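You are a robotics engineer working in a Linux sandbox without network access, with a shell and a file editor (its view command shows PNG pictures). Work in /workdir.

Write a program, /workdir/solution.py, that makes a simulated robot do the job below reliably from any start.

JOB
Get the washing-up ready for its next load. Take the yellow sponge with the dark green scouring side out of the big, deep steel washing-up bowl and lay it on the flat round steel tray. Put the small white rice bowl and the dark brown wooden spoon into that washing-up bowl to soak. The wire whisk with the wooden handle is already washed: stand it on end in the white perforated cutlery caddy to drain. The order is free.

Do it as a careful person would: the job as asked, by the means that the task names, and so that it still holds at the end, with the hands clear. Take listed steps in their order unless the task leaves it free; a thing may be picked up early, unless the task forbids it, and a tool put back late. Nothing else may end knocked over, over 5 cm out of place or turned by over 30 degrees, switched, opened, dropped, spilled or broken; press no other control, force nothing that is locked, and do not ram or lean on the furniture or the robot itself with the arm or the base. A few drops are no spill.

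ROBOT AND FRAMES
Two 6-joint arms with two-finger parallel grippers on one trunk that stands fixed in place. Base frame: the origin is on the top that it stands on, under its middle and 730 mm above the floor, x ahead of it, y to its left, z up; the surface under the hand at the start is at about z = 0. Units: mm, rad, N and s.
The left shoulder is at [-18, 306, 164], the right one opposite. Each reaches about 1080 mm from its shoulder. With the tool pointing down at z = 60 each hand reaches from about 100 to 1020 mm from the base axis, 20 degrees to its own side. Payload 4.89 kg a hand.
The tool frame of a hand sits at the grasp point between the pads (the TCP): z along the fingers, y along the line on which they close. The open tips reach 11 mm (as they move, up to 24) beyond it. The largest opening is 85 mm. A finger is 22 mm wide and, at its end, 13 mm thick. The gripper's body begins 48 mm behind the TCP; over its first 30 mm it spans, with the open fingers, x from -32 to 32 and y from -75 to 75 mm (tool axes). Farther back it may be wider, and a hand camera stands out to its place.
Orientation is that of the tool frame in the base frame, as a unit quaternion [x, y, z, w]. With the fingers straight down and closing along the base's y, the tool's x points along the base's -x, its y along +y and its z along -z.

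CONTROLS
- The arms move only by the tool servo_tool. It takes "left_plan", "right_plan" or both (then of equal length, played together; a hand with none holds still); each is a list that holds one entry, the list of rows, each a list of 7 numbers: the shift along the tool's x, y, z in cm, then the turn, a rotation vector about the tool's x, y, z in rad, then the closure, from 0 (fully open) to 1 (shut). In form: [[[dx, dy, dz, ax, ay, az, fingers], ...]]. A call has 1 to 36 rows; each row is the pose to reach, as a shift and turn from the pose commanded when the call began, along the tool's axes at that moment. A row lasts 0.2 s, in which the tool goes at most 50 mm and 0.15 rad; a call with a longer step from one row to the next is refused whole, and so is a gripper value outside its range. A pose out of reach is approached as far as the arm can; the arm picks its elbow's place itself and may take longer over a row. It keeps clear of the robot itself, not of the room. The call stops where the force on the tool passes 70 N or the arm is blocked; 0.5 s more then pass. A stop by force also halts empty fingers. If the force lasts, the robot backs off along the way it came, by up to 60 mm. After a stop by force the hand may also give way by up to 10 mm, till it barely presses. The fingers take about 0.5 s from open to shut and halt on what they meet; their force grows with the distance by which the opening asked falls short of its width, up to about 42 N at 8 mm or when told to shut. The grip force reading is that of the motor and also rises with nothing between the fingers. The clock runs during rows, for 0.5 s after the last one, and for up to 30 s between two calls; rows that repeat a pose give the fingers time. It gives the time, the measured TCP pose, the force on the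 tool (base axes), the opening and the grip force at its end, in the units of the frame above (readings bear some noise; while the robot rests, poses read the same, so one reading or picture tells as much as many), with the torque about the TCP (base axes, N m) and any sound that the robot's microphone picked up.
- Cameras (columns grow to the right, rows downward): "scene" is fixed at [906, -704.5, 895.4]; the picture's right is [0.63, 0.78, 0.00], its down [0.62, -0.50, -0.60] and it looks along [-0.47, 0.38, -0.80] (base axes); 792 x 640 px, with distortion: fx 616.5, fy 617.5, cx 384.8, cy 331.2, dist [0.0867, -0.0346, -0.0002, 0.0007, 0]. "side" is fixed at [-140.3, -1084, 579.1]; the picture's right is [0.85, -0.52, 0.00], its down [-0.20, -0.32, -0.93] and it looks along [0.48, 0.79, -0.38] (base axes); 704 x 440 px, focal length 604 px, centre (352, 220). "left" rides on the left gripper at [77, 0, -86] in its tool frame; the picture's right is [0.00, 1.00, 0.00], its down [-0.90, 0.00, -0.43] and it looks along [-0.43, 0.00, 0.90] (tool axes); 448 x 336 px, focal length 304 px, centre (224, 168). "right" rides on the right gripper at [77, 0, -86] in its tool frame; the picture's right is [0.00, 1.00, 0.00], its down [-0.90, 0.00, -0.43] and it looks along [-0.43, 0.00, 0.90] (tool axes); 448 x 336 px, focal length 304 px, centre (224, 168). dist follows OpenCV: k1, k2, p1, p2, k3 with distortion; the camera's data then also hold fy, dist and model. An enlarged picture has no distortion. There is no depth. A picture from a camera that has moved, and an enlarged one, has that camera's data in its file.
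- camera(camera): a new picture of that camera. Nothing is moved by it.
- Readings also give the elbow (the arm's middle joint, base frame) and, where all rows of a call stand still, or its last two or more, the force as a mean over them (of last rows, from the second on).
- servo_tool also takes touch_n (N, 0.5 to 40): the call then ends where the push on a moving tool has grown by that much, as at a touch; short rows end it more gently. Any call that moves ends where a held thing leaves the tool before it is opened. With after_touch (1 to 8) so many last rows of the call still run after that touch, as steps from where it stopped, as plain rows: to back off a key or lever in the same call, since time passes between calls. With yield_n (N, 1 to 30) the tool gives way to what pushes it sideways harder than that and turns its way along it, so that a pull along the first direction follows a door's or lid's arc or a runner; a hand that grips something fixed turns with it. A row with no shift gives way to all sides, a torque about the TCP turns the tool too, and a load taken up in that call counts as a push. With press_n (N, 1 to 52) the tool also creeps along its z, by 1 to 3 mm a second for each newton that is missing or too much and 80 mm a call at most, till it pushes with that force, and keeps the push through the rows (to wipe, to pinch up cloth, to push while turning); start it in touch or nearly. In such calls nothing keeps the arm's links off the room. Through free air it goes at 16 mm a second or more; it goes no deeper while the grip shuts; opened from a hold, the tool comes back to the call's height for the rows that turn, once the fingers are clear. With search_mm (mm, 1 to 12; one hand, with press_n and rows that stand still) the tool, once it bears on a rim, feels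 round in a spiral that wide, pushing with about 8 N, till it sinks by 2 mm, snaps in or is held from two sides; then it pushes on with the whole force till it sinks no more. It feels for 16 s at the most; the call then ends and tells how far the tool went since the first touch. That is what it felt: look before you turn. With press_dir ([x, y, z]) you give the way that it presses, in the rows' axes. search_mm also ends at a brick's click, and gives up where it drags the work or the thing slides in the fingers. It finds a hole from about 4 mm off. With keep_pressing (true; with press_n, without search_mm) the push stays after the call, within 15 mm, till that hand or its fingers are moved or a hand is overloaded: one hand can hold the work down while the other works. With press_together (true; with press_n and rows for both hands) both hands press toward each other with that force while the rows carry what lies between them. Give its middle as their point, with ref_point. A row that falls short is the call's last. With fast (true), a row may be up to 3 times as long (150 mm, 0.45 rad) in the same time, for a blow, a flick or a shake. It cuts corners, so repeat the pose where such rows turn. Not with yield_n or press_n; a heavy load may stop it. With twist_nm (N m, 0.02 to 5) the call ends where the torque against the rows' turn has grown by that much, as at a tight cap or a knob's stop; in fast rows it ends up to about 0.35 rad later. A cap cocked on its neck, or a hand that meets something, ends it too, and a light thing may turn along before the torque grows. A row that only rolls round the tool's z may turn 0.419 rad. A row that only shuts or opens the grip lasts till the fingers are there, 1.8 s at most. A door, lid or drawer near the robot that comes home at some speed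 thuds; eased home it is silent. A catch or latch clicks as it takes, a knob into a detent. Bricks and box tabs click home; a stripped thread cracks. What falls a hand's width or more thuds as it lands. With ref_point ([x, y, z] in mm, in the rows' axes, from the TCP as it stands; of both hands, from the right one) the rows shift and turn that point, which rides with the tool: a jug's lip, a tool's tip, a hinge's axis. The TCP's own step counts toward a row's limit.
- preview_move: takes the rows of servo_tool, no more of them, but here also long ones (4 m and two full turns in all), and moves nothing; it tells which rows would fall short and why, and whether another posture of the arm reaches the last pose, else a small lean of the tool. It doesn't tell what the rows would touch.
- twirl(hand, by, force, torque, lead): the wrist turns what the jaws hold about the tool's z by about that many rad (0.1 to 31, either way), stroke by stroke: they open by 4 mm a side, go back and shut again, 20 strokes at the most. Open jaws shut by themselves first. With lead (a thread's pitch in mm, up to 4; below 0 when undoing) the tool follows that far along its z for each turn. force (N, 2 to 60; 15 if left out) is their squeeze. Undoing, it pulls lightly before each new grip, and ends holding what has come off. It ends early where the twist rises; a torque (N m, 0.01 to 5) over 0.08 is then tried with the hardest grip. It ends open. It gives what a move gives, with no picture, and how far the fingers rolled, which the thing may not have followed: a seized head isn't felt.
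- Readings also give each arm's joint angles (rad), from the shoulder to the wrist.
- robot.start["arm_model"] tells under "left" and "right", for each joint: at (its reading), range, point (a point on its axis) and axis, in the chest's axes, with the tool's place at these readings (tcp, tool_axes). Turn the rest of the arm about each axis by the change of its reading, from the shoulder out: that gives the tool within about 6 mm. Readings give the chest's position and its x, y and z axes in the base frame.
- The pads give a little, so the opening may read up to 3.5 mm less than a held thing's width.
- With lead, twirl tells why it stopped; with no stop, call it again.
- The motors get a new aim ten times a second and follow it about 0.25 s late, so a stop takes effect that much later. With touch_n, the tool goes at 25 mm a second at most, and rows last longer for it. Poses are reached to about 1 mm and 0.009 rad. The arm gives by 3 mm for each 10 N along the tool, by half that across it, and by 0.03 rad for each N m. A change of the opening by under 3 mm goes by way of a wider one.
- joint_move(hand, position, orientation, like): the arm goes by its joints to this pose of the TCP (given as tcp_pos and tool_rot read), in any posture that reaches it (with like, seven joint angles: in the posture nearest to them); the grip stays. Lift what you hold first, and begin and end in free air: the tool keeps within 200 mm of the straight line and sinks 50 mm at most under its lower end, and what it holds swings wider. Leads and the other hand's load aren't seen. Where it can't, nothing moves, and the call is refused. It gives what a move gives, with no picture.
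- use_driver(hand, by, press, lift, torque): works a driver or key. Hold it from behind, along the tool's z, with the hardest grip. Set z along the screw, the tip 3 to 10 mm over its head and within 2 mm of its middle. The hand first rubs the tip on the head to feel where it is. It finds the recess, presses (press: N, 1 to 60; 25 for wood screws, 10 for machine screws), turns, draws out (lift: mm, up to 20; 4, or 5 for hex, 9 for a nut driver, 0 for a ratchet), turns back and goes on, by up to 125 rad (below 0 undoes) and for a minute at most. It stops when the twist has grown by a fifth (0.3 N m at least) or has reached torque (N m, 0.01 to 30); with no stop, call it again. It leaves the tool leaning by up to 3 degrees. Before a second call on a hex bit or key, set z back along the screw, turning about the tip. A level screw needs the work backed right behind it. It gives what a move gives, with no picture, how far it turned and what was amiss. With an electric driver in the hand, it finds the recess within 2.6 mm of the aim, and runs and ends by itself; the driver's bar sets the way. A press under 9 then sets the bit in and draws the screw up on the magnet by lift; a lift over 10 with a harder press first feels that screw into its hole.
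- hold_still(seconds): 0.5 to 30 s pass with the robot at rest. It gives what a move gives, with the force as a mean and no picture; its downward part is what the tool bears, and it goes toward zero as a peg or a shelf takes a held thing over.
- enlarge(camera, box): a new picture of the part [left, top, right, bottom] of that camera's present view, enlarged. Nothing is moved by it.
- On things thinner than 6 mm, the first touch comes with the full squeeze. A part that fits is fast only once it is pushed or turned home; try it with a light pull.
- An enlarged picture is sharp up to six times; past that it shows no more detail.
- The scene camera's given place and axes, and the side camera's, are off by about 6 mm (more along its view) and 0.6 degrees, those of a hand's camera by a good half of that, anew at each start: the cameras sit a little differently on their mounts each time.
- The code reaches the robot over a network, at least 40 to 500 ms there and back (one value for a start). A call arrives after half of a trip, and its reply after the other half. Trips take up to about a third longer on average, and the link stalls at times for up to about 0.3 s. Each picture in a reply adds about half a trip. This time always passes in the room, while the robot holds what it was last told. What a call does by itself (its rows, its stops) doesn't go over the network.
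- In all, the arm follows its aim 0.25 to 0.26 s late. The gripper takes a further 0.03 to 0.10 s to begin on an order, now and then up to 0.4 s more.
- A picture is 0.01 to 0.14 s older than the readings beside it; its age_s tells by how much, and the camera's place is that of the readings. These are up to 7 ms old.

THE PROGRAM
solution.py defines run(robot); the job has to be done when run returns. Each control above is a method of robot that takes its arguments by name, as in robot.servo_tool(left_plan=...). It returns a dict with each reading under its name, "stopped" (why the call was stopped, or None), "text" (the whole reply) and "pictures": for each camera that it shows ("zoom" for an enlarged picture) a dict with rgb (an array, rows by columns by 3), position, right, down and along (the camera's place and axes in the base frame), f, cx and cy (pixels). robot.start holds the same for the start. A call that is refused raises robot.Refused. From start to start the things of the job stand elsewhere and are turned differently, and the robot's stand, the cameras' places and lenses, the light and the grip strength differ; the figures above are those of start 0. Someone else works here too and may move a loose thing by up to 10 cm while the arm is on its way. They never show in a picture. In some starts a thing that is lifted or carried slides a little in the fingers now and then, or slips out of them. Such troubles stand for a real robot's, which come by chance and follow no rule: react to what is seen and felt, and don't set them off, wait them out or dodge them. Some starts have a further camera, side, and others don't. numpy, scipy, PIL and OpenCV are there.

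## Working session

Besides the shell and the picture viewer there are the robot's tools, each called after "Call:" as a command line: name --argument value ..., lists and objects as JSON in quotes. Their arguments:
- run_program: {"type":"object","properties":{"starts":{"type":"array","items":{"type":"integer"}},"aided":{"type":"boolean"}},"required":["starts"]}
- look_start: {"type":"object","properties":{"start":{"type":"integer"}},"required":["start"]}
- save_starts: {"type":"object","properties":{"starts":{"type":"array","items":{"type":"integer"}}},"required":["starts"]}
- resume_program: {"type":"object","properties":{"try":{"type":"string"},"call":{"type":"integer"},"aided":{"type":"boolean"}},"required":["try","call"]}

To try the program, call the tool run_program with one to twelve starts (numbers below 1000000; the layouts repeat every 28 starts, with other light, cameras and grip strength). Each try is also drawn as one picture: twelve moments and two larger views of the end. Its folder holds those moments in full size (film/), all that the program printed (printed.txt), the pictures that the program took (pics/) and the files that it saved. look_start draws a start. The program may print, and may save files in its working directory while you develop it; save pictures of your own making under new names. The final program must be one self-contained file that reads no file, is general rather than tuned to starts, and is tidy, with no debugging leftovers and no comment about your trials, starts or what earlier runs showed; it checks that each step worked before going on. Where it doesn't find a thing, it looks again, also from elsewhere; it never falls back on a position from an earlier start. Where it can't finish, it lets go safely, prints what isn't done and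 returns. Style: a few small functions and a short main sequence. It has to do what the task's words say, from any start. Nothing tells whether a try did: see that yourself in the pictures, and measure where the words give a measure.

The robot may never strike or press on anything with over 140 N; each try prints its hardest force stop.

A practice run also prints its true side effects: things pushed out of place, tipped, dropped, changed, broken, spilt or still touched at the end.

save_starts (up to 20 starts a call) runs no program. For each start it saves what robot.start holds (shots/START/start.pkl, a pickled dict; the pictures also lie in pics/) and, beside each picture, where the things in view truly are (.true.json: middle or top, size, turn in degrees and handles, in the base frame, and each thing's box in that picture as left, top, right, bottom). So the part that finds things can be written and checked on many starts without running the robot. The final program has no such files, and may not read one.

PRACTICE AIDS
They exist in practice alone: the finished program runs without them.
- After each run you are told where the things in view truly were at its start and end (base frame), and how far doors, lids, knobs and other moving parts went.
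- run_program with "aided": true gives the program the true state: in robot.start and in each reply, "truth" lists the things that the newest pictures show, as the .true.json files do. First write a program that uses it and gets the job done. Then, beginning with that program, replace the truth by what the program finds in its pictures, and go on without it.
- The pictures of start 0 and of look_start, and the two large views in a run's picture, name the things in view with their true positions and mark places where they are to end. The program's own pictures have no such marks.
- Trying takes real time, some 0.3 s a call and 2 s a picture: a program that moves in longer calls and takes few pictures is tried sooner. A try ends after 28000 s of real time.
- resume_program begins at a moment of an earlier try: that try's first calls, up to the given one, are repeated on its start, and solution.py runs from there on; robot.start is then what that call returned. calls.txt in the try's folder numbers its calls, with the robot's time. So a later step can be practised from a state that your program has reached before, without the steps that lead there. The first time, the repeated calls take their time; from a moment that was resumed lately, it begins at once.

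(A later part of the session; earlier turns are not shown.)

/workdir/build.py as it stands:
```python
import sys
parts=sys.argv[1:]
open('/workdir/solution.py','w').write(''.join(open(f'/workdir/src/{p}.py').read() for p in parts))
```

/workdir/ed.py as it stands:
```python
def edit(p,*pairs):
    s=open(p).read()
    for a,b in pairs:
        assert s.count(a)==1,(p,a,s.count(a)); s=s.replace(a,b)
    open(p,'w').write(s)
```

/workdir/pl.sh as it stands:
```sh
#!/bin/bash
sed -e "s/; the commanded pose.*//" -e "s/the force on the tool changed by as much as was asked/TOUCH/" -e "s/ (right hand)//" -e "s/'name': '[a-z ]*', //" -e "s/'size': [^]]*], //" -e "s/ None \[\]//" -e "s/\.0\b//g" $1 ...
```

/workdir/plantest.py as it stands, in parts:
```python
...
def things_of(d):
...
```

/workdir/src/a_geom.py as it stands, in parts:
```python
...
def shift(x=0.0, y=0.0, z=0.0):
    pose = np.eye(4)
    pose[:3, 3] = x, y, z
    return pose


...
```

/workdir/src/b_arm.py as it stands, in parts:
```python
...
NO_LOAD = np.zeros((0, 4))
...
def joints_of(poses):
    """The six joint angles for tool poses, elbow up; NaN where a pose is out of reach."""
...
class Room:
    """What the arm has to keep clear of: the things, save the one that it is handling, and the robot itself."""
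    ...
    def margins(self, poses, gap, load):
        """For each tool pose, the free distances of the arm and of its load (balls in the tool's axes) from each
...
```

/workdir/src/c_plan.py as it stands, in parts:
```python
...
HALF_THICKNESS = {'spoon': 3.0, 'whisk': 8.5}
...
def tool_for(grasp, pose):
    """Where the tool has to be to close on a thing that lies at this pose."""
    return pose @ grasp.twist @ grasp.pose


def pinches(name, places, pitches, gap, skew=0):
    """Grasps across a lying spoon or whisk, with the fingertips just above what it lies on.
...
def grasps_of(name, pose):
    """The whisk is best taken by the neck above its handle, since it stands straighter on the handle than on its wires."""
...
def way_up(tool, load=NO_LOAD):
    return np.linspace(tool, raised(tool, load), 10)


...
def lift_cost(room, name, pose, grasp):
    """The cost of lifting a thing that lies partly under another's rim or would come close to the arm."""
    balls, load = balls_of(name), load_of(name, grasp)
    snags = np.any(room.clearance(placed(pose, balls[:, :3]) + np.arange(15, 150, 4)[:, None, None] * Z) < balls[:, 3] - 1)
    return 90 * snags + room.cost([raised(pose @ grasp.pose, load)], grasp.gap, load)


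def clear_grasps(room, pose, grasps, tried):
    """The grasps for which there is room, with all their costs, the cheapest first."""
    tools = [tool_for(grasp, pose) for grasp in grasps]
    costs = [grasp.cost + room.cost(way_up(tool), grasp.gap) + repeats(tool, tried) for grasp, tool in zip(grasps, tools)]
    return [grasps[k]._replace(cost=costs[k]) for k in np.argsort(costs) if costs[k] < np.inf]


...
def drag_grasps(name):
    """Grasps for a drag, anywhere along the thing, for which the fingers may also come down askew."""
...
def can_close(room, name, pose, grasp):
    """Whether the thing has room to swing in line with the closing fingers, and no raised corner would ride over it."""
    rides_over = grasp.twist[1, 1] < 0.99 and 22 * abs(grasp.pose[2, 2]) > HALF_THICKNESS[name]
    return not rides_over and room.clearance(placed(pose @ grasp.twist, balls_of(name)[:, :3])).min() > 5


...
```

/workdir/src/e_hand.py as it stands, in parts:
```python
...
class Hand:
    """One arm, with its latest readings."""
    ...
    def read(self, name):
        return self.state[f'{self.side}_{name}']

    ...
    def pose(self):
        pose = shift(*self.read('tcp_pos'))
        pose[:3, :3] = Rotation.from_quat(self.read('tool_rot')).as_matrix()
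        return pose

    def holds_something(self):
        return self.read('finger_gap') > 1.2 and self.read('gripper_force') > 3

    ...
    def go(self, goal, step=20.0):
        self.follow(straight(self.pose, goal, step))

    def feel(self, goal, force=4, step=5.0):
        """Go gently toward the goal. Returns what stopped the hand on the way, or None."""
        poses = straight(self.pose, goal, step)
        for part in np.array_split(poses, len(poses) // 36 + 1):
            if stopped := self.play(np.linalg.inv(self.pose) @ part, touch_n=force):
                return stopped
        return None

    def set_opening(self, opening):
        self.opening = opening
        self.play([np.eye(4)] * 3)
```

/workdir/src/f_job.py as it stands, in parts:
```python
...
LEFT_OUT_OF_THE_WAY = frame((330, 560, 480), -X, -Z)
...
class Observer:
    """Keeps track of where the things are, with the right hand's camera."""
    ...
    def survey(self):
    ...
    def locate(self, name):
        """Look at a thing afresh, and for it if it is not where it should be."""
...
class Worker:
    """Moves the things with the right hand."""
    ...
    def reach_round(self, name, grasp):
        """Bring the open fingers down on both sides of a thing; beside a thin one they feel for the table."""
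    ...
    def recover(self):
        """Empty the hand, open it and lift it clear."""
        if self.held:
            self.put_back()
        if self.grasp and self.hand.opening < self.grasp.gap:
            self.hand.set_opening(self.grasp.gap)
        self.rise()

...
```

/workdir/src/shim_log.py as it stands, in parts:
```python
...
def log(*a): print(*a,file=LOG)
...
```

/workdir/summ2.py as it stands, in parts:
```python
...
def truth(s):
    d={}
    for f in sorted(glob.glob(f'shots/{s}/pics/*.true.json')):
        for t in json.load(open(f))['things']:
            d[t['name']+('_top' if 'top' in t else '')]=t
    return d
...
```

```bash
cd /workdir; export OMP_NUM_THREADS=1 OPENBLAS_NUM_THREADS=1; for f in runs/0{18,19,20,23,27,28,29,34,35,36,37,38}*/log.txt; do awk -v d=$(echo $f | cut -d/ -f2) '/^== advance/{n=$3} /^== (take|put|drag)/{s=$2} /held thing left/ && !/RETRY/ {print d,n,s,$0}' $f; done | sed -e "s/; the commanded.*//" -e "s/ (right hand)//" -e "s/F \[.*\] gap/gap/" -e 's/  */ /g' -e 's/: the held.*//'; timeout 500 python3 plantest.py | cut -c1-230
```

```text
018_start1 spoon put 221.4 18 {'touch_n': 2} [565.1, -378.7, 66.7] gap 0.1 24.2 stopped in row 1
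023_start12 spoon put 174.5 5 {'touch_n': 4} [578.5, -385.5, 78.2] gap 0.2 27.2 stopped in row 5
023_start15 spoon drag 224.3 2 [239.2, -106.8, 27.3] gap 24.2 0.1 stopped in row 2
023_start2 spoon put 177.1 19 {'touch_n': 2} [579.4, -384.9, 68.2] gap 0.0 15.9 stopped in row 9
027_start15 spoon take 126.5 10 [315.8, -146.8, 175.8] gap 0.0 27.2 stopped in row 9
027_start22 whisk take 338.1 10 [380.6, -135.4, 130.8] gap 0.0 28.6 stopped in row 7
028_start42 bowl take 182.3 10 [160.5, -182.4, 159.0] gap 0.0 32.3 stopped in row 7
029_start33 spoon put 192.2 14 [564.7, -408.8, 240.1] gap 0.1 20.5 stopped in row 14
034_start2 bowl take 407.2 10 [117.1, -187.6, 212.2] gap 0.0 16.2 stopped in row 10
035_start45 spoon put 463.7 27 {'touch_n': 4} [567.5, -391.6, 137.1] gap 0.0 21.5 stopped in row 21
038_start29 spoon put 163.2 35 {'touch_n': 2} [602.1, -381.7, 52.3] gap 0.2 30.1 stopped in row 21
038_start32 spoon drag 280.2 3 [217.5, -293.6, 31.1] gap 0.1 19.0 stopped in row 2
038_start38 spoon put 162.2 13 [501.4, -277.6, 225.0] gap 0.0 25.5 stopped in row 9
038_start38 spoon put 287.4 35 {'touch_n': 2} [571.9, -378.6, 66.6] gap 0.0 27.9 stopped in row 5
038_start43 spoon put 158.3 29 {'touch_n': 4} [563.3, -441.2, 172.3] gap 0.0 20.1 stopped in row 14
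038_start43 whisk put 321.3 21 [315.0, -165.2, 232.7] gap 0.2 19.9 stopped in row 7
038_start50 whisk take 299.8 10 [382.1, -135.5, 144.7] gap 0.1 31.4 stopped in row 8
0 spo c15 g0 t0 f24|f26 r14 0s ; spo c71 g18 t24 f37|f17 r11 2s ; bow c52 g0 t10 f50|f12 r33 2s ; whi c67 g29 t45 f8|f8 r25 0s
1 spo c14 g0 t0 f24|f27 r19 0s ; spo c50 g8 t12 f39|f25 r17 1s ; bow c50 g0 t10 f50|f12 r15 2s ; whi c92 g31 t38 f7|f5 r32 0s
2 spo c16 g0 t0 f24|f27 r18 0s ; spo c45 g2 t0 f34|f24 r14 1s ; bow c48 g0 t10 f47|f12 r18 2s ; whi c43 g0 t45 f24|f6 r31 0s
3 spo c16 g0 t0 f24|f26 r18 0s ; spo c68 g18 t24 f28|f17 r13 1s ; bow c50 g0 t10 f27|f12 r32 2s ; [150 DRAG 15 sk0 z64 [-13. -53.] a0] whi c117 g5 t38 f19|f3 r23 6s(33, 'measuring jug')
4 spo c13 g0 t0 f40|f22 r22 0s ; [inf DRAG 149 sk0 z203 [47. 29.] a0] spo c59 g8 t12 f20|f19 r14 15s ; bow c50 g0 t10 f41|f12 r19 2s ; whi c39 g3 t45 f15|f8 r22 0s
5 spo c14 g0 t0 f24|f27 r19 0s ; spo c44 g2 t0 f38|f24 r14 1s ; bow c51 g0 t10 f35|f12 r30 2s ; [89 DRAG 44 sk20 z123 [-53.   2.] a0] whi c35 g0 t45 f29|f8 r31 6s
6 spo c12 g0 t0 f24|f27 r22 0s ; spo c46 g2 t0 f24|f24 r14 1s ; bow c52 g0 t10 f63|f12 r18 2s ; whi c61 g22 t45 f8|f6 r21 0s
7 spo c14 g0 t0 f24|f27 r19 0s ; spo c42 g2 t0 f38|f24 r11 1s ; bow c53 g0 t10 f44|f12 r37 2s ; [207 DRAG 12 sk0 z82 [-4. -1.] a40] whi c34 g0 t45 f19|f8 r24 6s
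8 spo c17 g0 t0 f24|f22 r18 0s ; spo c44 g2 t0 f38|f24 r17 1s ; bow c47 g0 t10 f55|f12 r17 2s ; [166 DRAG 16 sk0 z64 [-55.  -3.] a0] whi c70 g6 t38 f17|f5 r20 6s
9 spo c14 g0 t0 f24|f27 r19 0s ; spo c45 g2 t0 f19|f24 r14 1s ; bow c51 g0 t10 f67|f12 r16 2s ; whi c72 g6 t38 f16|f5 r22 0s
10 spo c14 g0 t0 f24|f27 r19 0s ; spo c45 g2 t0 f38|f24 r14 1s ; bow c49 g0 t10 f54|f12 r15 2s ; [151 DRAG 61 sk0 z5 [-17. 189.] a0] whi c62 g13 t45 f11|f8 r30 5s(32, 'plastic cup')
11 spo c13 g0 t0 f24|f27 r19 0s ; spo c48 g2 t0 f15|f15 r17 1s ; bow c51 g0 t10 f29|f12 r18 2s ; [150 DRAG 20 sk0 z64 [-71.  -4.] a40] whi c68 g0 t45 f29|f6 r22 5s
12 spo c16 g0 t0 f24|f20 r18 0s ; spo c45 g2 t0 f38|f24 r14 1s ; bow c52 g0 t10 f19|f12 r37 2s ; [155 DRAG 27 sk0 z28 [-100.   46.] a0] whi c36 g0 t45 f29|f8 r20 6s
13 spo c14 g0 t0 f24|f27 r19 0s ; [inf DRAG 47 sk0 z5 [110.   2.] a0] spo c50 g8 t12 f26|f25 r12 14s ; bow c50 g0 t10 f54|f12 r15 2s ; whi c97 g33 t38 f6|f5 r28 0s
14 spo c15 g0 t0 f24|f27 r18 0s ; spo c59 g8 t12 f19|f19 r12 2s ; bow c52 g0 t10 f40|f12 r30 2s ; whi c45 g0 t45 f23|f6 r22 0s
15 spo c15 g0 t0 f24|f25 r18 0s ; spo c50 g3 t0 f14|f15 r13 1s ; bow c51 g0 t10 f67|f12 r30 2s ; [190 DRAG 29 sk0 z100 [-27.  48.] a0] whi c76 g14 t38 f12|f5 r21 5s
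16 spo c14 g0 t0 f24|f27 r19 0s ; spo c47 g2 t0 f15|f15 r16 1s ; bow c51 g0 t10 f67|f12 r17 2s ; whi c60 g24 t45 f8|f8 r23 0s
17 spo c14 g0 t0 f24|f27 r19 0s ; [inf DRAG 147 sk0 z19 [ 5. 55.] a0] spo c197 g155 t36 f4|f21 r20 14s ; bow c50 g0 t10 f67|f12 r30 2s ; whi c37 g3 t45 f15|f8 r25 0s
18 spo c15 g0 t0 f24|f25 r19 0s ; spo c66 g18 t12 f22|f25 r15 1s ; bow c50 g0 t10 f25|f12 r30 2s ; whi c96 g34 t38 f7|f5 r32 0s
19 spo c15 g0 t0 f24|f27 r19 0s ; spo c45 g2 t0 f18|f24 r14 1s ; bow c51 g0 t10 f34|f12 r33 2s ; whi c31 g0 t45 f19|f8 r21 0s
20 spo c14 g0 t0 f24|f27 r19 0s ; spo c44 g2 t0 f38|f24 r16 1s ; bow c49 g0 t10 f56|f12 r19 2s ; whi c33 g0 t45 f29|f8 r22 0s
21 spo c13 g0 t0 f24|f18 r25 0s ; spo c45 g2 t0 f19|f24 r11 1s ; bow c51 g0 t10 f67|f12 r18 2s ; [150 DRAG 10 sk0 z64 [ 26. -49.] a0] whi c44 g0 t45 f24|f8 r53 6s
22 spo c16 g0 t0 f24|f27 r18 0s ; spo c64 g21 t24 f14|f35 r13 1s ; bow c51 g0 t10 f23|f12 r33 2s ; whi c89 g29 t38 f7|f5 r20 0s
23 spo c13 g0 t0 f24|f27 r19 0s ; spo c46 g2 t0 f38|f24 r14 1s ; bow c53 g0 t10 f39|f12 r20 2s ; [161 DRAG 11 sk0 z64 [-54.  12.] a0] whi c36 g0 t45 f21|f8 r31 6s
24 spo c14 g0 t0 f24|f27 r18 0s ; spo c65 g21 t0 f8|f24 r14 1s ; bow c53 g0 t10 f39|f12 r35 2s ; whi c65 g30 t45 f9|f8 r35 0s(33, 'measuring jug')
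25 spo c14 g0 t0 f24|f19 r22 0s ; spo c45 g2 t0 f26|f24 r17 2s ; bow c50 g0 t10 f51|f12 r21 2s ; whi c34 g0 t45 f29|f8 r34 0s
26 spo c15 g0 t0 f24|f27 r19 0s ; spo c45 g2 t0 f33|f24 r17 2s ; bow c49 g0 t10 f67|f12 r15 2s ; whi c53 g18 t45 f9|f8 r37 0s
27 spo c12 g0 t0 f40|f27 r22 0s ; spo c45 g2 t0 f29|f24 r15 1s ; bow c52 g0 t10 f32|f12 r19 2s ; [150 DRAG 10 sk0 z64 [19. 52.] a0] whi c36 g0 t45 f29|f8 r23 5sawk: fatal: cannot open file `runs/020*/log.txt' for reading: No such file or directory
```

```bash
cd /workdir; export OMP_NUM_THREADS=1 OPENBLAS_NUM_THREADS=1
cat > binds.py <<'E'
from plantest import *
def labels(room):
    n=list(room.things)
    return ['clutter','forearm','mastfore']+['housing-'+k for k in n]+[p+k for p in('arm-','load-') for k in n+['base','shoulder','upper','m0','m1','m2']]
def binds(t,name,grasps,top=12):
    room=Room(t,name); L=labels(room); out=[]
    for g in grasps:
        tool=tool_for(g,t[name]); m=room.margins(way_up(tool),g.gap,NO_LOAD); k=m.min(axis=0).argsort()[:2]
        j=joints_of(way_up(tool))
        why=[f'{L[i]} {m[:,i].min():.0f}@{m[:,i].argmin()}' for i in k] if m.min()>-99 else ['reach',np.round(j[m.min(axis=1).argmin()],2).tolist()]
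        out.append((m.min(),np.round(g.pose[2,3]),round(np.degrees(np.arcsin(g.pose[2,2]))),why,round(lift_cost(room,name,t[name],g),0)))
    for o in sorted(out,key=lambda o:-o[0])[:top]: print('  ',o)
if __name__=='__main__':
  for s in map(int,sys.argv[1:]):
    t=things_of(truth(s)); print(s,{k:v[:2,3].round().tolist() for k,v in t.items()},t['spoon'][:2,2].round(2))
    binds(t,'spoon',grasps_of('spoon',t['spoon']))
E
python3 binds.py 4 17 13
```

```text
4 {'basin': [595.0, -457.0], 'tray': [605.0, -99.0], 'caddy': [294.0, -438.0], 'bowl': [76.0, -248.0], 'spoon': [202.0, -415.0], 'whisk': [346.0, -102.0], 'sponge': [645.0, -471.0], 'jug': [493.0, 158.0], 'cup': [400.0, -700.0]} [-0.03  1.  ]
   (np.float64(1.8488578796386719), np.float64(142.0), -24, ['arm-bowl 2@0', 'arm-upper 16@0'], np.float64(0.0))
   (np.float64(1.8488578796386719), np.float64(142.0), -24, ['arm-bowl 2@0', 'arm-upper 16@0'], np.float64(0.0))
   (np.float64(-0.7888975143432617), np.float64(145.0), -36, ['arm-bowl -1@0', 'clutter 33@0'], np.float64(0.0))
   (np.float64(-0.7888975143432617), np.float64(145.0), -36, ['arm-bowl -1@0', 'forearm 32@0'], np.float64(0.0))
   (np.float64(-2.614835262298584), np.float64(85.0), -36, ['arm-bowl -3@0', 'arm-upper 1@0'], np.float64(0.0))
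   (np.float64(-2.614835262298584), np.float64(85.0), -36, ['arm-bowl -3@0', 'arm-upper 1@0'], np.float64(0.0))
   (np.float64(-3.0), np.float64(125.0), -36, ['arm-bowl -3@0', 'clutter 33@0'], np.float64(0.0))
   (np.float64(-3.0), np.float64(125.0), -36, ['arm-bowl -3@0', 'forearm 28@0'], np.float64(0.0))
   (np.float64(-3.5278639793395996), np.float64(122.0), -24, ['arm-bowl -4@0', 'arm-upper 0@0'], np.float64(0.0))
   (np.float64(-3.5278639793395996), np.float64(122.0), -24, ['arm-bowl -4@0', 'arm-upper 0@0'], np.float64(0.0))
   (np.float64(-5.7639319896698), np.float64(105.0), -36, ['arm-bowl -6@0', 'arm-upper 19@0'], np.float64(0.0))
   (np.float64(-5.7639319896698), np.float64(105.0), -36, ['arm-bowl -6@0', 'arm-upper 19@0'], np.float64(0.0))
17 {'basin': [595.0, -407.0], 'tray': [585.0, -100.0], 'caddy': [248.0, -359.0], 'bowl': [172.0, -101.0], 'spoon': [12.0, -245.0], 'whisk': [412.0, -101.0], 'sponge': [645.0, -421.0], 'jug': [493.0, 208.0], 'cup': [400.0, -650.0]} [ 1.   -0.09]
   (np.float64(-7.890238276052358), np.float64(145.0), -36, ['arm-shoulder -8@1', 'arm-caddy -4@1'], np.float64(inf))
   (np.float64(-25.074440820019987), np.float64(125.0), -36, ['arm-shoulder -25@1', 'arm-upper -14@1'], np.float64(inf))
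   (np.float64(-31.546547194913998), np.float64(142.0), -24, ['arm-shoulder -32@1', 'arm-upper -20@1'], np.float64(inf))
   (np.float64(-41.44193897888748), np.float64(105.0), -36, ['arm-shoulder -41@1', 'arm-upper -30@1'], np.float64(inf))
   (np.float64(-47.07183031573272), np.float64(122.0), -24, ['arm-shoulder -47@1', 'arm-upper -35@1'], np.float64(inf))
   (np.float64(-56.479056761906), np.float64(85.0), -36, ['arm-shoulder -56@1', 'arm-upper -45@8'], np.float64(inf))
   (np.float64(-99.0), np.float64(115.0), 0, ['reach', [0.33, -0.97, 2.9, 1.93, 1.57, -2.72]], np.float64(inf))
   (np.float64(-99.0), np.float64(115.0), 0, ['reach', [0.33, -0.97, 2.9, 1.93, 1.57, 0.42]], np.float64(inf))
   (np.float64(-99.0), np.float64(119.0), -12, ['reach', [0.19, -0.75, 2.84, 1.88, 1.51, -2.87]], np.float64(inf))
   (np.float64(-99.0), np.float64(119.0), -12, ['reach', [0.19, -0.75, 2.84, 1.88, 1.51, 0.27]], np.float64(inf))
   (np.float64(-99.0), np.float64(111.0), 12, ['reach', [0.58, -1.0, 2.96, 2.13, 1.7, -2.48]], np.float64(inf))
   (np.float64(-99.0), np.float64(111.0), 12, ['reach', [0.58, -1.0, 2.96, 2.13, 1.7, 0.66]], np.float64(inf))
13 {'basin': [595.0, -407.0], 'tray': [585.0, -100.0], 'caddy': [287.0, -493.0], 'bowl': [159.0, -172.0], 'spoon': [240.0, -288.0], 'whisk': [292.0, -125.0], 'sponge': [645.0, -421.0], 'jug': [493.0, 208.0], 'cup': [400.0, -650.0]} [-1.   -0.02]
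   (np.float64(13.095022201538086), np.float64(25.0), 36, ['arm-bowl 13@0', 'clutter 33@0'], np.float64(inf))
   (np.float64(5.416407585144043), np.float64(28.0), 24, ['arm-bowl 5@0', 'arm-shoulder 9@1'], np.float64(inf))
   (np.float64(-2.614835262298584), np.float64(45.0), 36, ['arm-bowl -3@0', 'arm-shoulder 19@1'], np.float64(inf))
   (np.float64(-8.0), np.float64(65.0), 36, ['arm-bowl -8@0', 'arm-shoulder -1@1'], np.float64(inf))
   (np.float64(-11.532956591063723), np.float64(48.0), 24, ['arm-shoulder -12@1', 'arm-bowl -3@0'], np.float64(inf))
   (np.float64(-20.80400664913296), np.float64(31.0), 12, ['arm-shoulder -21@1', 'arm-upper -11@1'], np.float64(inf))
   (np.float64(-21.29567131752424), np.float64(85.0), 36, ['arm-shoulder -21@1', 'arm-upper -11@1'], np.float64(inf))
   (np.float64(-31.7839616248812), np.float64(68.0), 24, ['arm-shoulder -32@1', 'arm-upper -21@1'], np.float64(inf))
   (np.float64(-41.44590545647338), np.float64(105.0), 36, ['arm-shoulder -41@1', 'arm-upper -31@1'], np.float64(inf))
   (np.float64(-52.07012946515177), np.float64(88.0), 24, ['arm-shoulder -52@1', 'arm-upper -42@1'], np.float64(inf))
   (np.float64(-61.55103710726616), np.float64(125.0), 36, ['arm-shoulder -62@1', 'arm-upper -51@1'], np.float64(inf))
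   (np.float64(-99.0), np.float64(115.0), 0, ['reach', [-0.07, -1.55, 2.88, 1.33, 1.57, -0.09]], np.float64(inf))
```

```bash
cd /workdir; cat src/shim_press.py; cat mk.sh
```

```text
def press_tool(point, yaw, pitch):
    return shift(*point) @ turn(Z, yaw) @ frame(np.zeros(3), -X, -Z) @ turn(Y, pitch) @ shift(x=-11*np.sign(pitch), z=-tip_reach(0))
def run(robot):
    hand = Hand(robot, 'right'); ob = Observer(robot, hand); w = Worker(hand, ob); T = ob.things
    Hand(robot, 'left').go(LEFT_OUT_OF_THE_WAY, 40); ob.survey()
    def trial(name, local, top, pitch, move, force):
        before = T[name].copy(); p = placed(before, np.array([local], float))[0]; p[2] = top
        room = Room(T, name); d = before[:3, :3] @ move; d[2] = 0
        opts = [press_tool(p, yaw, pitch) for yaw in range(0, 360, 30)]
        cs = [room.cost(way_up(t), 0) + room.cost(way_up(shift(*d) @ t), 0) + np.nan_to_num(np.abs(joints_of(t) - joints_of(hand.pose)).sum()) for t in opts]
        tool = opts[int(np.argmin(cs))]
        if min(cs) == np.inf: log('TRIAL no room', name, local); return
        hand.opening = 0
        hand.follow(Room(T).route(hand.pose, raised(tool), 0)); hand.feel(shift(z=10) @ tool); hand.feel(shift(z=-12) @ tool, 3, 1.2)
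        z0 = hand.pose[2, 3] - tool[2, 3]
        poses = straight(hand.pose, shift(*d) @ hand.pose, 4)
        hand.play(np.linalg.inv(hand.pose) @ poses, press_n=force, press_dir=(-hand.pose[2, :3]).tolist())
        w.rise(); T[name] = shift(*d / 2) @ before; ob.locate(name)
        got = placed(T[name], np.array([local], float))[0] - placed(before, np.array([local], float))[0]
        log('TRIAL', name, local, 'pitch', pitch, 'force', force, 'touch', round(z0, 1), 'asked', d.round(), 'got', got.round(), 'turn', np.degrees(Rotation.from_matrix(T[name][:3, :3] @ before[:3, :3].T).as_rotvec()).round())
    for name, along, top, pitch, move, force in [('spoon', 15, 6, 0, -40*Z, 3), ('spoon', 15, 6, 30, 40*Z, 3), ('spoon', 30, 6, 0, 30*Y, 3), ('spoon', 176, 6, 30, -30*Y, 3),
            ('whisk', 15, 17, 0, -40*Z, 3), ('whisk', 15, 17, 30, 40*Z, 3), ('whisk', 15, 17, 0, 30*Y, 3), ('whisk', 150, 10, 30, -30*Y, 3)]:
        try: trial(name, (0, 0, along), top, pitch, move, force)
        except Retry as e: log('TRIAL fail', name, e); w.rise()
    ob.locate('basin'); ob.locate('sponge')
    plan = plan_carry('sponge', T, []); w.take('sponge', plan.grasp)
    tray = T['tray']; T2 = dict(T, tray=T['basin']); T2.pop('basin')
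    place = T['basin'] @ np.linalg.inv(tray) @ plan.end
    w.hover_over(shift(z=0) @ T['sponge'] @ plan.grasp.pose); hand.go(shift(*(T['basin'] - T['sponge'])[:2, 3] * 0.6) @ hand.pose @ turn(X, 45)); hand.set_opening(85); w.held = None
    hand.go(shift(z=20) @ hand.pose); ob.locate('sponge'); log('TRIAL sponge flat', lies_flat(T['sponge']), T['sponge'][:3, 3] - T['basin'][:3, 3])
    if lies_flat(T['sponge']):
        for move, pitch in ((30*Z, 0), (-30*Z, 20), (25*X, 0)):
            try: trial('sponge', (0, 0, 0), 32, pitch, move, 3)
            except Retry as e: log('TRIAL fail', e); w.rise()
#!/bin/sh
cd /workdir; python3 build.py a_geom b_arm c_plan d_see d2_col e_hand f_job "$@"; python3 -m py_compile solution.py
```

```bash
cd /workdir; export OMP_NUM_THREADS=1 OPENBLAS_NUM_THREADS=1
cat > /tmp/t1.py <<'E'
import sys; sys.path.insert(0,'/workdir')
from plantest import *
for s in (4,17):
    t=things_of(truth(s)); room=Room(t,'spoon'); print(s)
    for g in clear_grasps(room,t['spoon'],[*drag_grasps('spoon')],[])[:60:2]:
        print('   ',round(g.cost),'along',g.pose[2,3].round(),'pitch',round(np.degrees(np.arcsin(g.pose[2,2]))),'skew',round(np.degrees(np.arcsin(g.twist[2,1]))),end=';')
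    print()
E
python3 /tmp/t1.py
```

```text
4
    40 along 73.0 pitch -36 skew -38;    45 along 60.0 pitch -54 skew -20;    46 along 90.0 pitch -36 skew -52;    47 along 91.0 pitch -36 skew -38;    48 along 95.0 pitch -54 skew -38;    50 along 108.0 pitch -36 skew -52;    50 along 140.0 pitch -18 skew -52;    51 along 56.0 pitch -36 skew -20;    53 along 145.0 pitch -36 skew -38;    54 along 126.0 pitch -36 skew -52;    54 along 74.0 pitch -36 skew -20;    55 along 93.0 pitch -54 skew -52;    57 along 144.0 pitch -36 skew -52;    58 along 122.0 pitch -18 skew -52;    59 along 149.0 pitch -54 skew -38;    60 along 127.0 pitch -36 skew -38;    60 along 109.0 pitch -36 skew -38;    63 along 129.0 pitch -54 skew -52;    66 along 147.0 pitch -54 skew -52;    97 along 75.0 pitch -54 skew -52;    97 along 72.0 pitch -36 skew -52;    108 along 59.0 pitch -54 skew -38;    111 along 176.0 pitch -18 skew -38;    112 along 194.0 pitch -18 skew -38;    112 along 199.0 pitch -36 skew -20;    112 along 156.0 pitch -18 skew -52;    115 along 161.0 pitch -36 skew -38;    115 along 174.0 pitch -18 skew -52;    118 along 179.0 pitch -36 skew -38;    118 along 184.0 pitch -54 skew -20;
17
    37 along 18.0 pitch 36 skew -20;    38 along 55.0 pitch 36 skew -38;    40 along -0.0 pitch 36 skew -20;    42 along 37.0 pitch 36 skew -38;    44 along 73.0 pitch 36 skew -38;    45 along 56.0 pitch 36 skew -52;    45 along 19.0 pitch 36 skew -38;    47 along 109.0 pitch -36 skew 38;    49 along 38.0 pitch 36 skew -52;    49 along 1.0 pitch 36 skew -38;    51 along 33.0 pitch 54 skew -38;    52 along 74.0 pitch 36 skew -52;    52 along 20.0 pitch 36 skew -52;    56 along 2.0 pitch 36 skew -52;    58 along 69.0 pitch 54 skew -38;    74 along 92.0 pitch 36 skew -52;    75 along 122.0 pitch -18 skew 52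;    78 along 91.0 pitch -36 skew 38;    84 along 144.0 pitch -36 skew 52;    96 along 36.0 pitch 36 skew -20;    99 along 91.0 pitch 36 skew -38;    108 along 128.0 pitch 36 skew -52;    115 along 104.0 pitch -18 skew 52;    115 along 110.0 pitch 36 skew -52;    142 along 36.0 pitch -36 skew 52;    171 along 150.0 pitch 36 skew -52;    179 along 158.0 pitch -36 skew 52;    196 along 197.0 pitch -36 skew 38;    208 along 199.0 pitch -54 skew 38;    213 along 175.0 pitch -36 skew 52;
```

```bash
cd /workdir; cat > src/shim_skew.py <<'E'

def run(robot):
    hand = Hand(robot, 'right'); ob = Observer(robot, hand); w = Worker(hand, ob); T = ob.things
    Hand(robot, 'left').go(LEFT_OUT_OF_THE_WAY, 40); ob.survey(); name = 'spoon'; sign = 1
    for pitch, skew, along in [(36,20,55),(-36,20,70),(54,20,55),(-54,-20,90),(36,-20,20),(54,38,55),(-54,38,80),(45,30,55),(0,38,55),(0,-52,70),(36,20,110),(-36,-20,40)]:
        try:
            ob.locate(name); before = T[name].copy(); slant = np.radians(abs(skew)); gap = round(10 / np.cos(slant) + 22 * np.tan(slant) + 12)
            gs = clear_grasps(Room(T, name), T[name], [*pinches(name, {along: 0}, {pitch: 0}, gap, skew)], [])
            if not gs: log('TRIAL no room', pitch, skew, along); continue
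            g = gs[0]; w.reach_round(name, g); z0 = hand.pose[2, 3]; hand.set_opening(0)
            res = (hand.read('finger_gap'), hand.read('contact_force'), round(hand.pose[2, 3] - z0, 1), (hand.state['stopped'] or '')[:50])
            if hand.holds_something():
                hand.feel(shift(z=2) @ hand.pose); hand.feel(hand.pose @ np.linalg.inv(g.pose) @ np.linalg.inv(g.twist) @ g.pose, 6)
                T[name] = before
            g2 = hand.read('finger_gap'); w.recover(); ob.locate(name)
            log('TRIAL', pitch, skew, along, res, 'gap after', g2, 'off', (T[name] - before)[:2, 3].round(), 'turn', np.degrees(Rotation.from_matrix(T[name][:3, :3] @ before[:3, :3].T).as_rotvec()[2]).round())
        except Retry as e: log('TRIAL fail', pitch, skew, e); w.recover()
E
./mk.sh shim_log shim_skew; python3 - <<'E'
from dev import truth
for s in range(28):
    d=truth(s); print(s,[ [round(x) for x in d[k].get('centre',d[k].get('top'))[:2]] for k in ('wooden eating spoon','wire egg whisk','rice bowl')],round(d['wooden eating spoon']['yaw']),end=' | ')
E
```

```text
0 [[255, -431], [388, -246], [65, -146]] 45 | 1 [[253, -43], [380, -129], [130, -232]] -132 | 2 [[300, -130], [366, -67], [100, -242]] -90 | 3 [[242, -255], [420, -79], [52, -181]] 121 | 4 [[199, -315], [358, -190], [76, -248]] 92 | 5 [[244, -141], [404, -67], [40, -192]] 112 | 6 [[300, -230], [388, -246], [132, -210]] -90 | 7 [[322, -226], [163, -89], [19, -241]] 148 | 8 [[349, -57], [476, -42], [130, -239]] -89 | 9 [[300, -130], [289, 24], [144, -167]] -90 | 10 [[300, -130], [395, -368], [227, -324]] -90 | 11 [[250, -180], [298, -187], [72, -158]] -90 | 12 [[300, -130], [403, -67], [-24, -172]] -90 | 13 [[140, -290], [353, -60], [159, -172]] -179 | 14 [[308, -341], [388, -246], [98, -183]] 96 | 15 [[313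, -163], [388, -196], [159, -141]] 77 | 16 [[335, -107], [388, -146], [198, -47]] -98 | 17 [[112, -254], [352, -35], [172, -101]] -5 | 18 [[239, -235], [370, -49], [-11, -163]] -1 | 19 [[297, -94], [356, -135], [11, -211]] 92 | 20 [[225, -89], [291, -44], [80, -211]] -91 | 21 [[333, -225], [184, -52], [173, -192]] -94 | 22 [[229, -296], [375, -120], [-5, -169]] -85 | 23 [[319, -176], [386, -211], [102, -134]] -89 | 24 [[300, -230], [357, -170], [71, -169]] -90 | 25 [[305, -179], [243, -140], [33, -213]] -94 | 26 [[300, -130], [373, -131], [172, -222]] -90 | 27 [[247, -180], [326, -262], [66, -169]] -93 | 
```

Call:
run_program --starts '[12,5]'

```text
start 12: the program ran to its end; ended at 279 s after 125 calls; force stops 0; side effects: none; picture: runs/039_start12/film.png
truly, at the start (base frame, mm): scouring sponge middle [645.0, -421.0, 41.0]; round steel tray top [585.0, -100.0, 3.0], turned -90.0 degrees; rice bowl middle [-24.0, -172.0, 31.0], turned 45.0 degrees; steel washing bowl top [595.0, -427.0, 3.0], turned -90.0 degrees; wooden eating spoon middle [300.0, -130.0, 4.0], turned -90.0 degrees; wire egg whisk middle [403.0, -67.0, 9.0], turned -85.0 degrees; cutlery caddy top [335.0, -294.0, 2.0], turned 178.0 degrees; round steel tray middle [585.0, -100.0, 20.0], turned -90.0 degrees; cutlery caddy middle [330.0, -294.0, 54.0], turned 177.0 degrees; steel washing bowl middle [595.0, -407.0, 69.0], turned -90.0 degrees; measuring jug middle [500.0, 220.0, 73.0], turned 60.0 degrees; lid middle [595.0, 355.0, 282.0], turned 90.0 degrees; plastic cup middle [400.0, -650.0, 56.0], turned -90.0 degrees
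truly, at the end (base frame, mm): scouring sponge middle [645.0, -421.0, 41.0]; round steel tray top [585.0, -100.0, 3.0], turned -90.0 degrees; rice bowl middle [-24.0, -172.0, 31.0], turned 45.0 degrees; wooden eating spoon middle [296.0, -134.0, 4.0], turned -72.0 degrees; wire egg whisk middle [403.0, -67.0, 9.0], turned -84.0 degrees; cutlery caddy top [335.0, -294.0, 2.0], turned 178.0 degrees; cutlery caddy middle [330.0, -294.0, 54.0], turned 177.0 degrees; spray bottle trigger middle [198.0, 542.0, 225.0], turned to -0.0 degrees (shut 0.0, open 20.0); round steel tray middle [585.0, -100.0, 20.0], turned -90.0 degrees; tea towel middle [248.0, 220.0, 3.0]; lid middle [595.0, 355.0, 282.0], turned 90.0 degrees; spray bottle middle [230.0, 560.0, 135.0], turned 30.0 degrees; measuring jug middle [500.0, 220.0, 73.0], turned 60.0 degrees
truly, parts that move: spray bottle trigger turns from 0 (shut) to 20 (open) degrees: -0 at the start, -0 to -0 on the way, -0 at the end

start 5: the program ran to its end; ended at 284 s after 126 calls; force stops 1, the hardest at 70 N; side effects: none; picture: runs/039_start5/film.png
truly, at the start (base frame, mm): scouring sponge middle [645.0, -421.0, 41.0]; round steel tray top [585.0, -100.0, 3.0], turned -90.0 degrees; rice bowl middle [40.0, -192.0, 31.0], turned 89.0 degrees; steel washing bowl top [595.0, -427.0, 3.0], turned -90.0 degrees; wooden eating spoon middle [244.0, -141.0, 4.0], turned 112.0 degrees; wire egg whisk middle [404.0, -67.0, 9.0], turned 88.0 degrees; cutlery caddy top [291.0, -355.0, 2.0], turned -179.0 degrees; cutlery caddy middle [286.0, -355.0, 54.0], turned 180.0 degrees; round steel tray middle [585.0, -100.0, 20.0], turned -90.0 degrees; plastic cup middle [400.0, -650.0,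 56.0], turned -90.0 degrees
truly, at the end (base frame, mm): scouring sponge middle [645.0, -421.0, 41.0]; round steel tray top [585.0, -100.0, 3.0], turned -90.0 degrees; rice bowl middle [40.0, -192.0, 31.0], turned 89.0 degrees; steel washing bowl top [595.0, -427.0, 3.0], turned -90.0 degrees; wooden eating spoon middle [247.0, -187.0, 4.0], turned 107.0 degrees; wire egg whisk middle [404.0, -67.0, 9.0], turned 88.0 degrees; cutlery caddy top [291.0, -355.0, 2.0], turned -179.0 degrees; cutlery caddy middle [286.0, -355.0, 54.0], turned 180.0 degrees; round steel tray middle [585.0, -100.0, 20.0], turned -90.0 degrees; steel washing bowl middle [595.0, -407.0, 69.0], turned -90.0 degrees
```

```bash
cd /workdir; grep -h TRIAL runs/039_start*/log.txt | cut -c1-170
```

```text
TRIAL 36 20 55 (0.1, [-0.1, 0.0, 1.7], np.float64(3.3), 'stopped in row 3 (right hand): the held thing left') gap after 0.1 off [-13.  -1.] turn 4.0
TRIAL -36 20 70 (11.4, [0.1, 0.1, 7.2], np.float64(2.2), '') gap after 0.0 off [1. 4.] turn 3.0
TRIAL no room 54 20 55
TRIAL no room -54 -20 90
TRIAL 36 -20 20 (10.2, [-1.0, 1.3, 3.0], np.float64(1.1), '') gap after 10.2 off [-3. -4.] turn 3.0
TRIAL no room 54 38 55
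TRIAL no room -54 38 80
TRIAL 45 30 55 (0.1, [-3.0, -0.5, 10.0], np.float64(3.1), '') gap after 0.1 off [-3.  2.] turn 2.0
TRIAL 0 38 55 (9.9, [-0.4, 0.3, 0.3], np.float64(0.4), '') gap after 9.9 off [ 1. -5.] turn 0.0
TRIAL 0 -52 70 (0.0, [-1.8, -1.3, 13.6], np.float64(4.7), '') gap after 0.0 off [-6. -0.] turn 0.0
TRIAL 36 20 110 (10.7, [-1.0, 0.3, 5.8], np.float64(1.9), '') gap after 0.0 off [-11.  -4.] turn 5.0
TRIAL no room -36 -20 40
TRIAL 36 20 55 (10.3, [-1.3, 0.9, 9.7], np.float64(2.4), '') gap after 0.0 off [9. 5.] turn 4.0
TRIAL -36 20 70 (0.2, [-0.6, 0.4, 0.7], np.float64(-0.1), '') gap after 0.2 off [-14. -54.] turn -0.0
TRIAL no room 54 20 55
TRIAL -54 -20 90 (11.9, [0.0, -0.6, 5.1], np.float64(1.2), '') gap after 9.8 off [3. 1.] turn 2.0
TRIAL no room 36 -20 20
TRIAL no room 54 38 55
TRIAL no room -54 38 80
TRIAL no room 45 30 55
TRIAL 0 38 55 (9.9, [0.0, -0.5, -0.1], np.float64(0.0), '') gap after 9.9 off [-0.  1.] turn -0.0
TRIAL 0 -52 70 (10.1, [0.3, 0.1, 0.7], np.float64(4.5), 'stopped in row 1 (right hand): the force on the to') gap after 10.1 off [-1. -0.] turn -0.0
TRIAL 36 20 110 (10.3, [0.2, -0.5, 4.8], np.float64(1.2), '') gap after 10.3 off [-6. -2.] turn -4.0
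TRIAL -36 -20 40 (11.3, [-1.1, -0.7, 5.9], np.float64(1.4), '') gap after 0.3 off [3. 1.] turn -6.0
```

```bash
cd /workdir; export OMP_NUM_THREADS=1 OPENBLAS_NUM_THREADS=1
python3 - <<'E'
from ed import edit
edit('src/c_plan.py',
('''    """Whether the thing has room to swing in line with the closing fingers, and no raised corner would ride over it."""
    rides_over = grasp.twist[1, 1] < 0.99 and 22 * abs(grasp.pose[2, 2]) > HALF_THICKNESS[name]
    return not rides_over and room''','''    """Whether the thing would swing in line with the closing fingers. It needs room for that, and it jams between
    fingers that are far askew, or under the raised corner of one that is both askew and pitched."""
    skew, corner_height = abs(grasp.twist[2, 1]), 22 * abs(grasp.pose[2, 2])
    jams = skew > 0.7 or (skew > 0 and corner_height > HALF_THICKNESS[name])
    return not jams and room'''))
E
./mk.sh shim_log
```

```text
(no output)
```

Call:
run_program --starts '[60,73,88,129,97]'

```text
start 60: the program ran to its end; ended at 286 s after 99 calls; force stops 0; side effects: none; picture: runs/040_start60/film.png
truly, at the start (base frame, mm): scouring sponge middle [645.0, -471.0, 41.0]; round steel tray top [605.0, -99.0, 3.0], turned -1.0 degrees; rice bowl middle [76.0, -248.0, 31.0], turned 82.0 degrees; steel washing bowl top [595.0, -477.0, 3.0], turned -90.0 degrees; wooden eating spoon middle [199.0, -315.0, 4.0], turned 92.0 degrees; wire egg whisk middle [358.0, -190.0, 9.0], turned -82.0 degrees; lid middle [595.0, 305.0, 282.0], turned 90.0 degrees; steel washing bowl middle [595.0, -457.0, 69.0], turned -90.0 degrees; measuring jug middle [500.0, 170.0, 73.0], turned 60.0 degrees; cutlery caddy middle [291.0, -434.0, 54.0], turned 122.0 degrees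; round steel tray middle [605.0, -99.0, 20.0], turned -1.0 degrees; plastic cup middle [400.0, -700.0, 56.0], turned -90.0 degrees; olive oil bottle middle [595.0, 305.0, 144.0], turned 90.0 degrees; mug middle [780.0, 132.0, 48.0], turned -90.0 degrees
truly, at the end (base frame, mm): scouring sponge middle [621.0, -104.0, 24.0]; round steel tray top [605.0, -99.0, 3.0], turned -1.0 degrees; rice bowl middle [618.0, -471.0, 35.0], turned 158.0 degrees; wooden eating spoon middle [573.0, -461.0, 8.0], turned 69.0 degrees; wire egg whisk middle [286.0, -442.0, 92.0], turned -40.0 degrees; cutlery caddy middle [291.0, -434.0, 54.0], turned 122.0 degrees; steel washing bowl middle [595.0, -457.0, 69.0], turned -90.0 degrees; plastic cup middle [400.0, -700.0, 56.0], turned -90.0 degrees; lid middle [595.0, 305.0, 282.0], turned 90.0 degrees
All done.

start 73: the program ran to its end; ended at 404 s after 129 calls; force stops 0; side effects: none; picture: runs/040_start73/film.png
truly, at the start (base frame, mm): scouring sponge middle [645.0, -421.0, 41.0]; round steel tray top [585.0, -100.0, 3.0], turned -90.0 degrees; rice bowl middle [172.0, -101.0, 31.0], turned -77.0 degrees; steel washing bowl top [595.0, -427.0, 3.0], turned -90.0 degrees; wooden eating spoon middle [112.0, -254.0, 4.0], turned -5.0 degrees; wire egg whisk middle [352.0, -35.0, 9.0], turned 131.0 degrees; cutlery caddy top [248.0, -359.0, 2.0], turned -111.0 degrees; cutlery caddy middle [246.0, -364.0, 54.0], turned -112.0 degrees; plastic cup middle [400.0, -650.0, 56.0], turned -90.0 degrees; steel washing bowl middle [595.0, -407.0, 69.0], turned -90.0 degrees; lid middle [595.0, 355.0, 282.0], turned 90.0 degrees; measuring jug middle [500.0, 220.0, 73.0], turned 60.0 degrees
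truly, at the end (base frame, mm): scouring sponge middle [599.0, -102.0, 24.0]; round steel tray top [585.0, -100.0, 3.0], turned -90.0 degrees; rice bowl middle [607.0, -415.0, 35.0], turned 93.0 degrees; steel washing bowl top [595.0, -427.0, 3.0], turned -90.0 degrees; wooden eating spoon middle [581.0, -384.0, 8.0], turned -125.0 degrees; wire egg whisk middle [243.0, -363.0, 92.0], turned 37.0 degrees; cutlery caddy top [248.0, -359.0, 2.0], turned -111.0 degrees; spray bottle trigger middle [198.0, 542.0, 225.0], turned to -0.0 degrees (shut 0.0, open 20.0); cutlery caddy middle [246.0, -364.0, 54.0], turned -112.0 degrees; lid middle [595.0, 355.0, 282.0], turned 90.0 degrees; spray bottle middle [230.0, 560.0, 135.0], turned 30.0 degrees; steel washing bowl middle [595.0, -407.0, 69.0], turned -90.0 degrees
truly, parts that move: spray bottle trigger turns from 0 (shut) to 20 (open) degrees: -0 at the start, -0 to -0 on the way, -0 at the end
All done.

start 88: the program ran to its end; ended at 357 s after 108 calls; force stops 0; side effects: none; picture: runs/040_start88/film.png
truly, at the start (base frame, mm): scouring sponge middle [645.0, -471.0, 41.0]; round steel tray top [605.0, -99.0, 3.0], turned -1.0 degrees; rice bowl middle [76.0, -248.0, 31.0], turned 82.0 degrees; steel washing bowl top [595.0, -477.0, 3.0], turned -90.0 degrees; wooden eating spoon middle [199.0, -315.0, 4.0], turned 92.0 degrees; wire egg whisk middle [358.0, -190.0, 9.0], turned -82.0 degrees; cutlery caddy top [294.0, -438.0, 2.0], turned 123.0 degrees; lid middle [595.0, 305.0, 282.0], turned 90.0 degrees; measuring jug middle [500.0, 170.0, 73.0], turned 60.0 degrees; steel washing bowl middle [595.0, -457.0, 69.0], turned -90.0 degrees; round steel tray middle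 [605.0, -99.0, 20.0], turned -1.0 degrees; cutlery caddy middle [291.0, -434.0, 54.0], turned 122.0 degrees; plastic cup middle [400.0, -700.0, 56.0], turned -90.0 degrees; olive oil bottle middle [595.0, 305.0, 144.0], turned 90.0 degrees; mug middle [780.0, 132.0, 48.0], turned -90.0 degrees
truly, at the end (base frame, mm): scouring sponge middle [616.0, -96.0, 24.0]; round steel tray top [605.0, -99.0, 3.0], turned -1.0 degrees; rice bowl middle [611.0, -460.0, 35.0], turned -168.0 degrees; steel washing bowl top [595.0, -477.0, 3.0], turned -90.0 degrees; wooden eating spoon middle [567.0, -461.0, 8.0], turned 70.0 degrees; wire egg whisk middle [284.0, -441.0, 92.0], turned 128.0 degrees; cutlery caddy top [294.0, -438.0, 2.0], turned 123.0 degrees; spray bottle trigger middle [198.0, 492.0, 225.0], turned to -0.0 degrees (shut 0.0, open 20.0); cutlery caddy middle [291.0, -434.0, 54.0], turned 122.0 degrees; spray bottle middle [230.0, 510.0, 135.0], turned 30.0 degrees; steel washing bowl middle [595.0, -457.0, 69.0], turned -90.0 degrees; plastic cup middle [400.0, -700.0, 56.0], turned -90.0 degrees; lid middle [595.0, 305.0, 282.0], turned 90.0 degrees
truly, parts that move: spray bottle trigger turns from 0 (shut) to 20 (open) degrees: -0 at the start, -0 to -0 on the way, -0 at the end
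bowl: stopped in row 8 (right hand): the force on the tool changed by as much as was asked; the commanded pose now lies on the row's line, as far along as the tool got
All done.

start 129: the program ran to its end; ended at 348 s after 114 calls; force stops 0; side effects: none; picture: runs/040_start129/film.png
truly, at the start (base frame, mm): scouring sponge middle [645.0, -421.0, 41.0]; round steel tray top [585.0, -100.0, 3.0], turned -90.0 degrees; rice bowl middle [172.0, -101.0, 31.0], turned -77.0 degrees; steel washing bowl top [595.0, -427.0, 3.0], turned -90.0 degrees; wooden eating spoon middle [112.0, -254.0, 4.0], turned -5.0 degrees; wire egg whisk middle [352.0, -35.0, 9.0], turned 131.0 degrees; round steel tray middle [585.0, -100.0, 20.0], turned -90.0 degrees; measuring jug middle [500.0, 220.0, 73.0], turned 60.0 degrees; lid middle [595.0, 355.0, 282.0], turned 90.0 degrees; plastic cup middle [400.0, -650.0, 56.0], turned -90.0 degrees; steel washing bowl middle [595.0, -407.0, 69.0], turned -90.0 degrees; mug middle [780.0, 182.0, 48.0], turned -90.0 degrees; olive oil bottle middle [595.0, 355.0, 144.0], turned 90.0 degrees
truly, at the end (base frame, mm): scouring sponge middle [599.0, -110.0, 24.0]; round steel tray top [585.0, -100.0, 3.0], turned -90.0 degrees; rice bowl middle [611.0, -411.0, 35.0], turned 141.0 degrees; steel washing bowl top [595.0, -427.0, 3.0], turned -90.0 degrees; wooden eating spoon middle [570.0, -420.0, 8.0], turned -75.0 degrees; wire egg whisk middle [242.0, -365.0, 92.0], turned 11.0 degrees; spray bottle trigger middle [198.0, 542.0, 225.0], turned to -0.0 degrees (shut 0.0, open 20.0); cutlery caddy middle [246.0, -364.0, 54.0], turned -112.0 degrees; lid middle [595.0, 355.0, 282.0], turned 90.0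 degrees; spray bottle middle [230.0, 560.0, 135.0], turned 30.0 degrees
truly, parts that move: spray bottle trigger turns from 0 (shut) to 20 (open) degrees: -0 at the start, -0 to -0 on the way, -0 at the end
All done.

start 97: the program ran to its end; ended at 346 s after 116 calls; force stops 0; side effects: none; picture: runs/040_start97/film.png
truly, at the start (base frame, mm): scouring sponge middle [645.0, -421.0, 41.0]; round steel tray top [585.0, -100.0, 3.0], turned -90.0 degrees; rice bowl middle [159.0, -172.0, 31.0], turned 96.0 degrees; steel washing bowl top [595.0, -427.0, 3.0], turned -90.0 degrees; wooden eating spoon middle [140.0, -290.0, 4.0], turned -179.0 degrees; wire egg whisk middle [353.0, -60.0, 9.0], turned 47.0 degrees; plastic cup middle [400.0, -650.0, 56.0], turned -90.0 degrees; steel washing bowl middle [595.0, -407.0, 69.0], turned -90.0 degrees
truly, at the end (base frame, mm): scouring sponge middle [599.0, -106.0, 24.0]; round steel tray top [585.0, -100.0, 3.0], turned -90.0 degrees; rice bowl middle [589.0, -422.0, 35.0], turned 151.0 degrees; steel washing bowl top [595.0, -427.0, 3.0], turned -90.0 degrees; wooden eating spoon middle [597.0, -373.0, 8.0], turned -176.0 degrees; wire egg whisk middle [275.0, -503.0, 92.0], turned 93.0 degrees; cutlery caddy top [283.0, -488.0, 2.0], turned 91.0 degrees; spray bottle trigger middle [198.0, 542.0, 225.0], turned to -0.0 degrees (shut 0.0, open 20.0); cutlery caddy middle [283.0, -483.0, 54.0], turned 90.0 degrees; plastic cup middle [400.0, -650.0, 56.0], turned -90.0 degrees; lid middle [595.0, 355.0, 282.0], turned 90.0 degrees; spray bottle middle [230.0, 560.0, 135.0], turned 30.0 degrees; steel washing bowl middle [595.0, -407.0, 69.0], turned -90.0 degrees
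truly, parts that move: spray bottle trigger turns from 0 (shut) to 20 (open) degrees: -0 at the start, -0 to -0 on the way, -0 at the end
All done.
```

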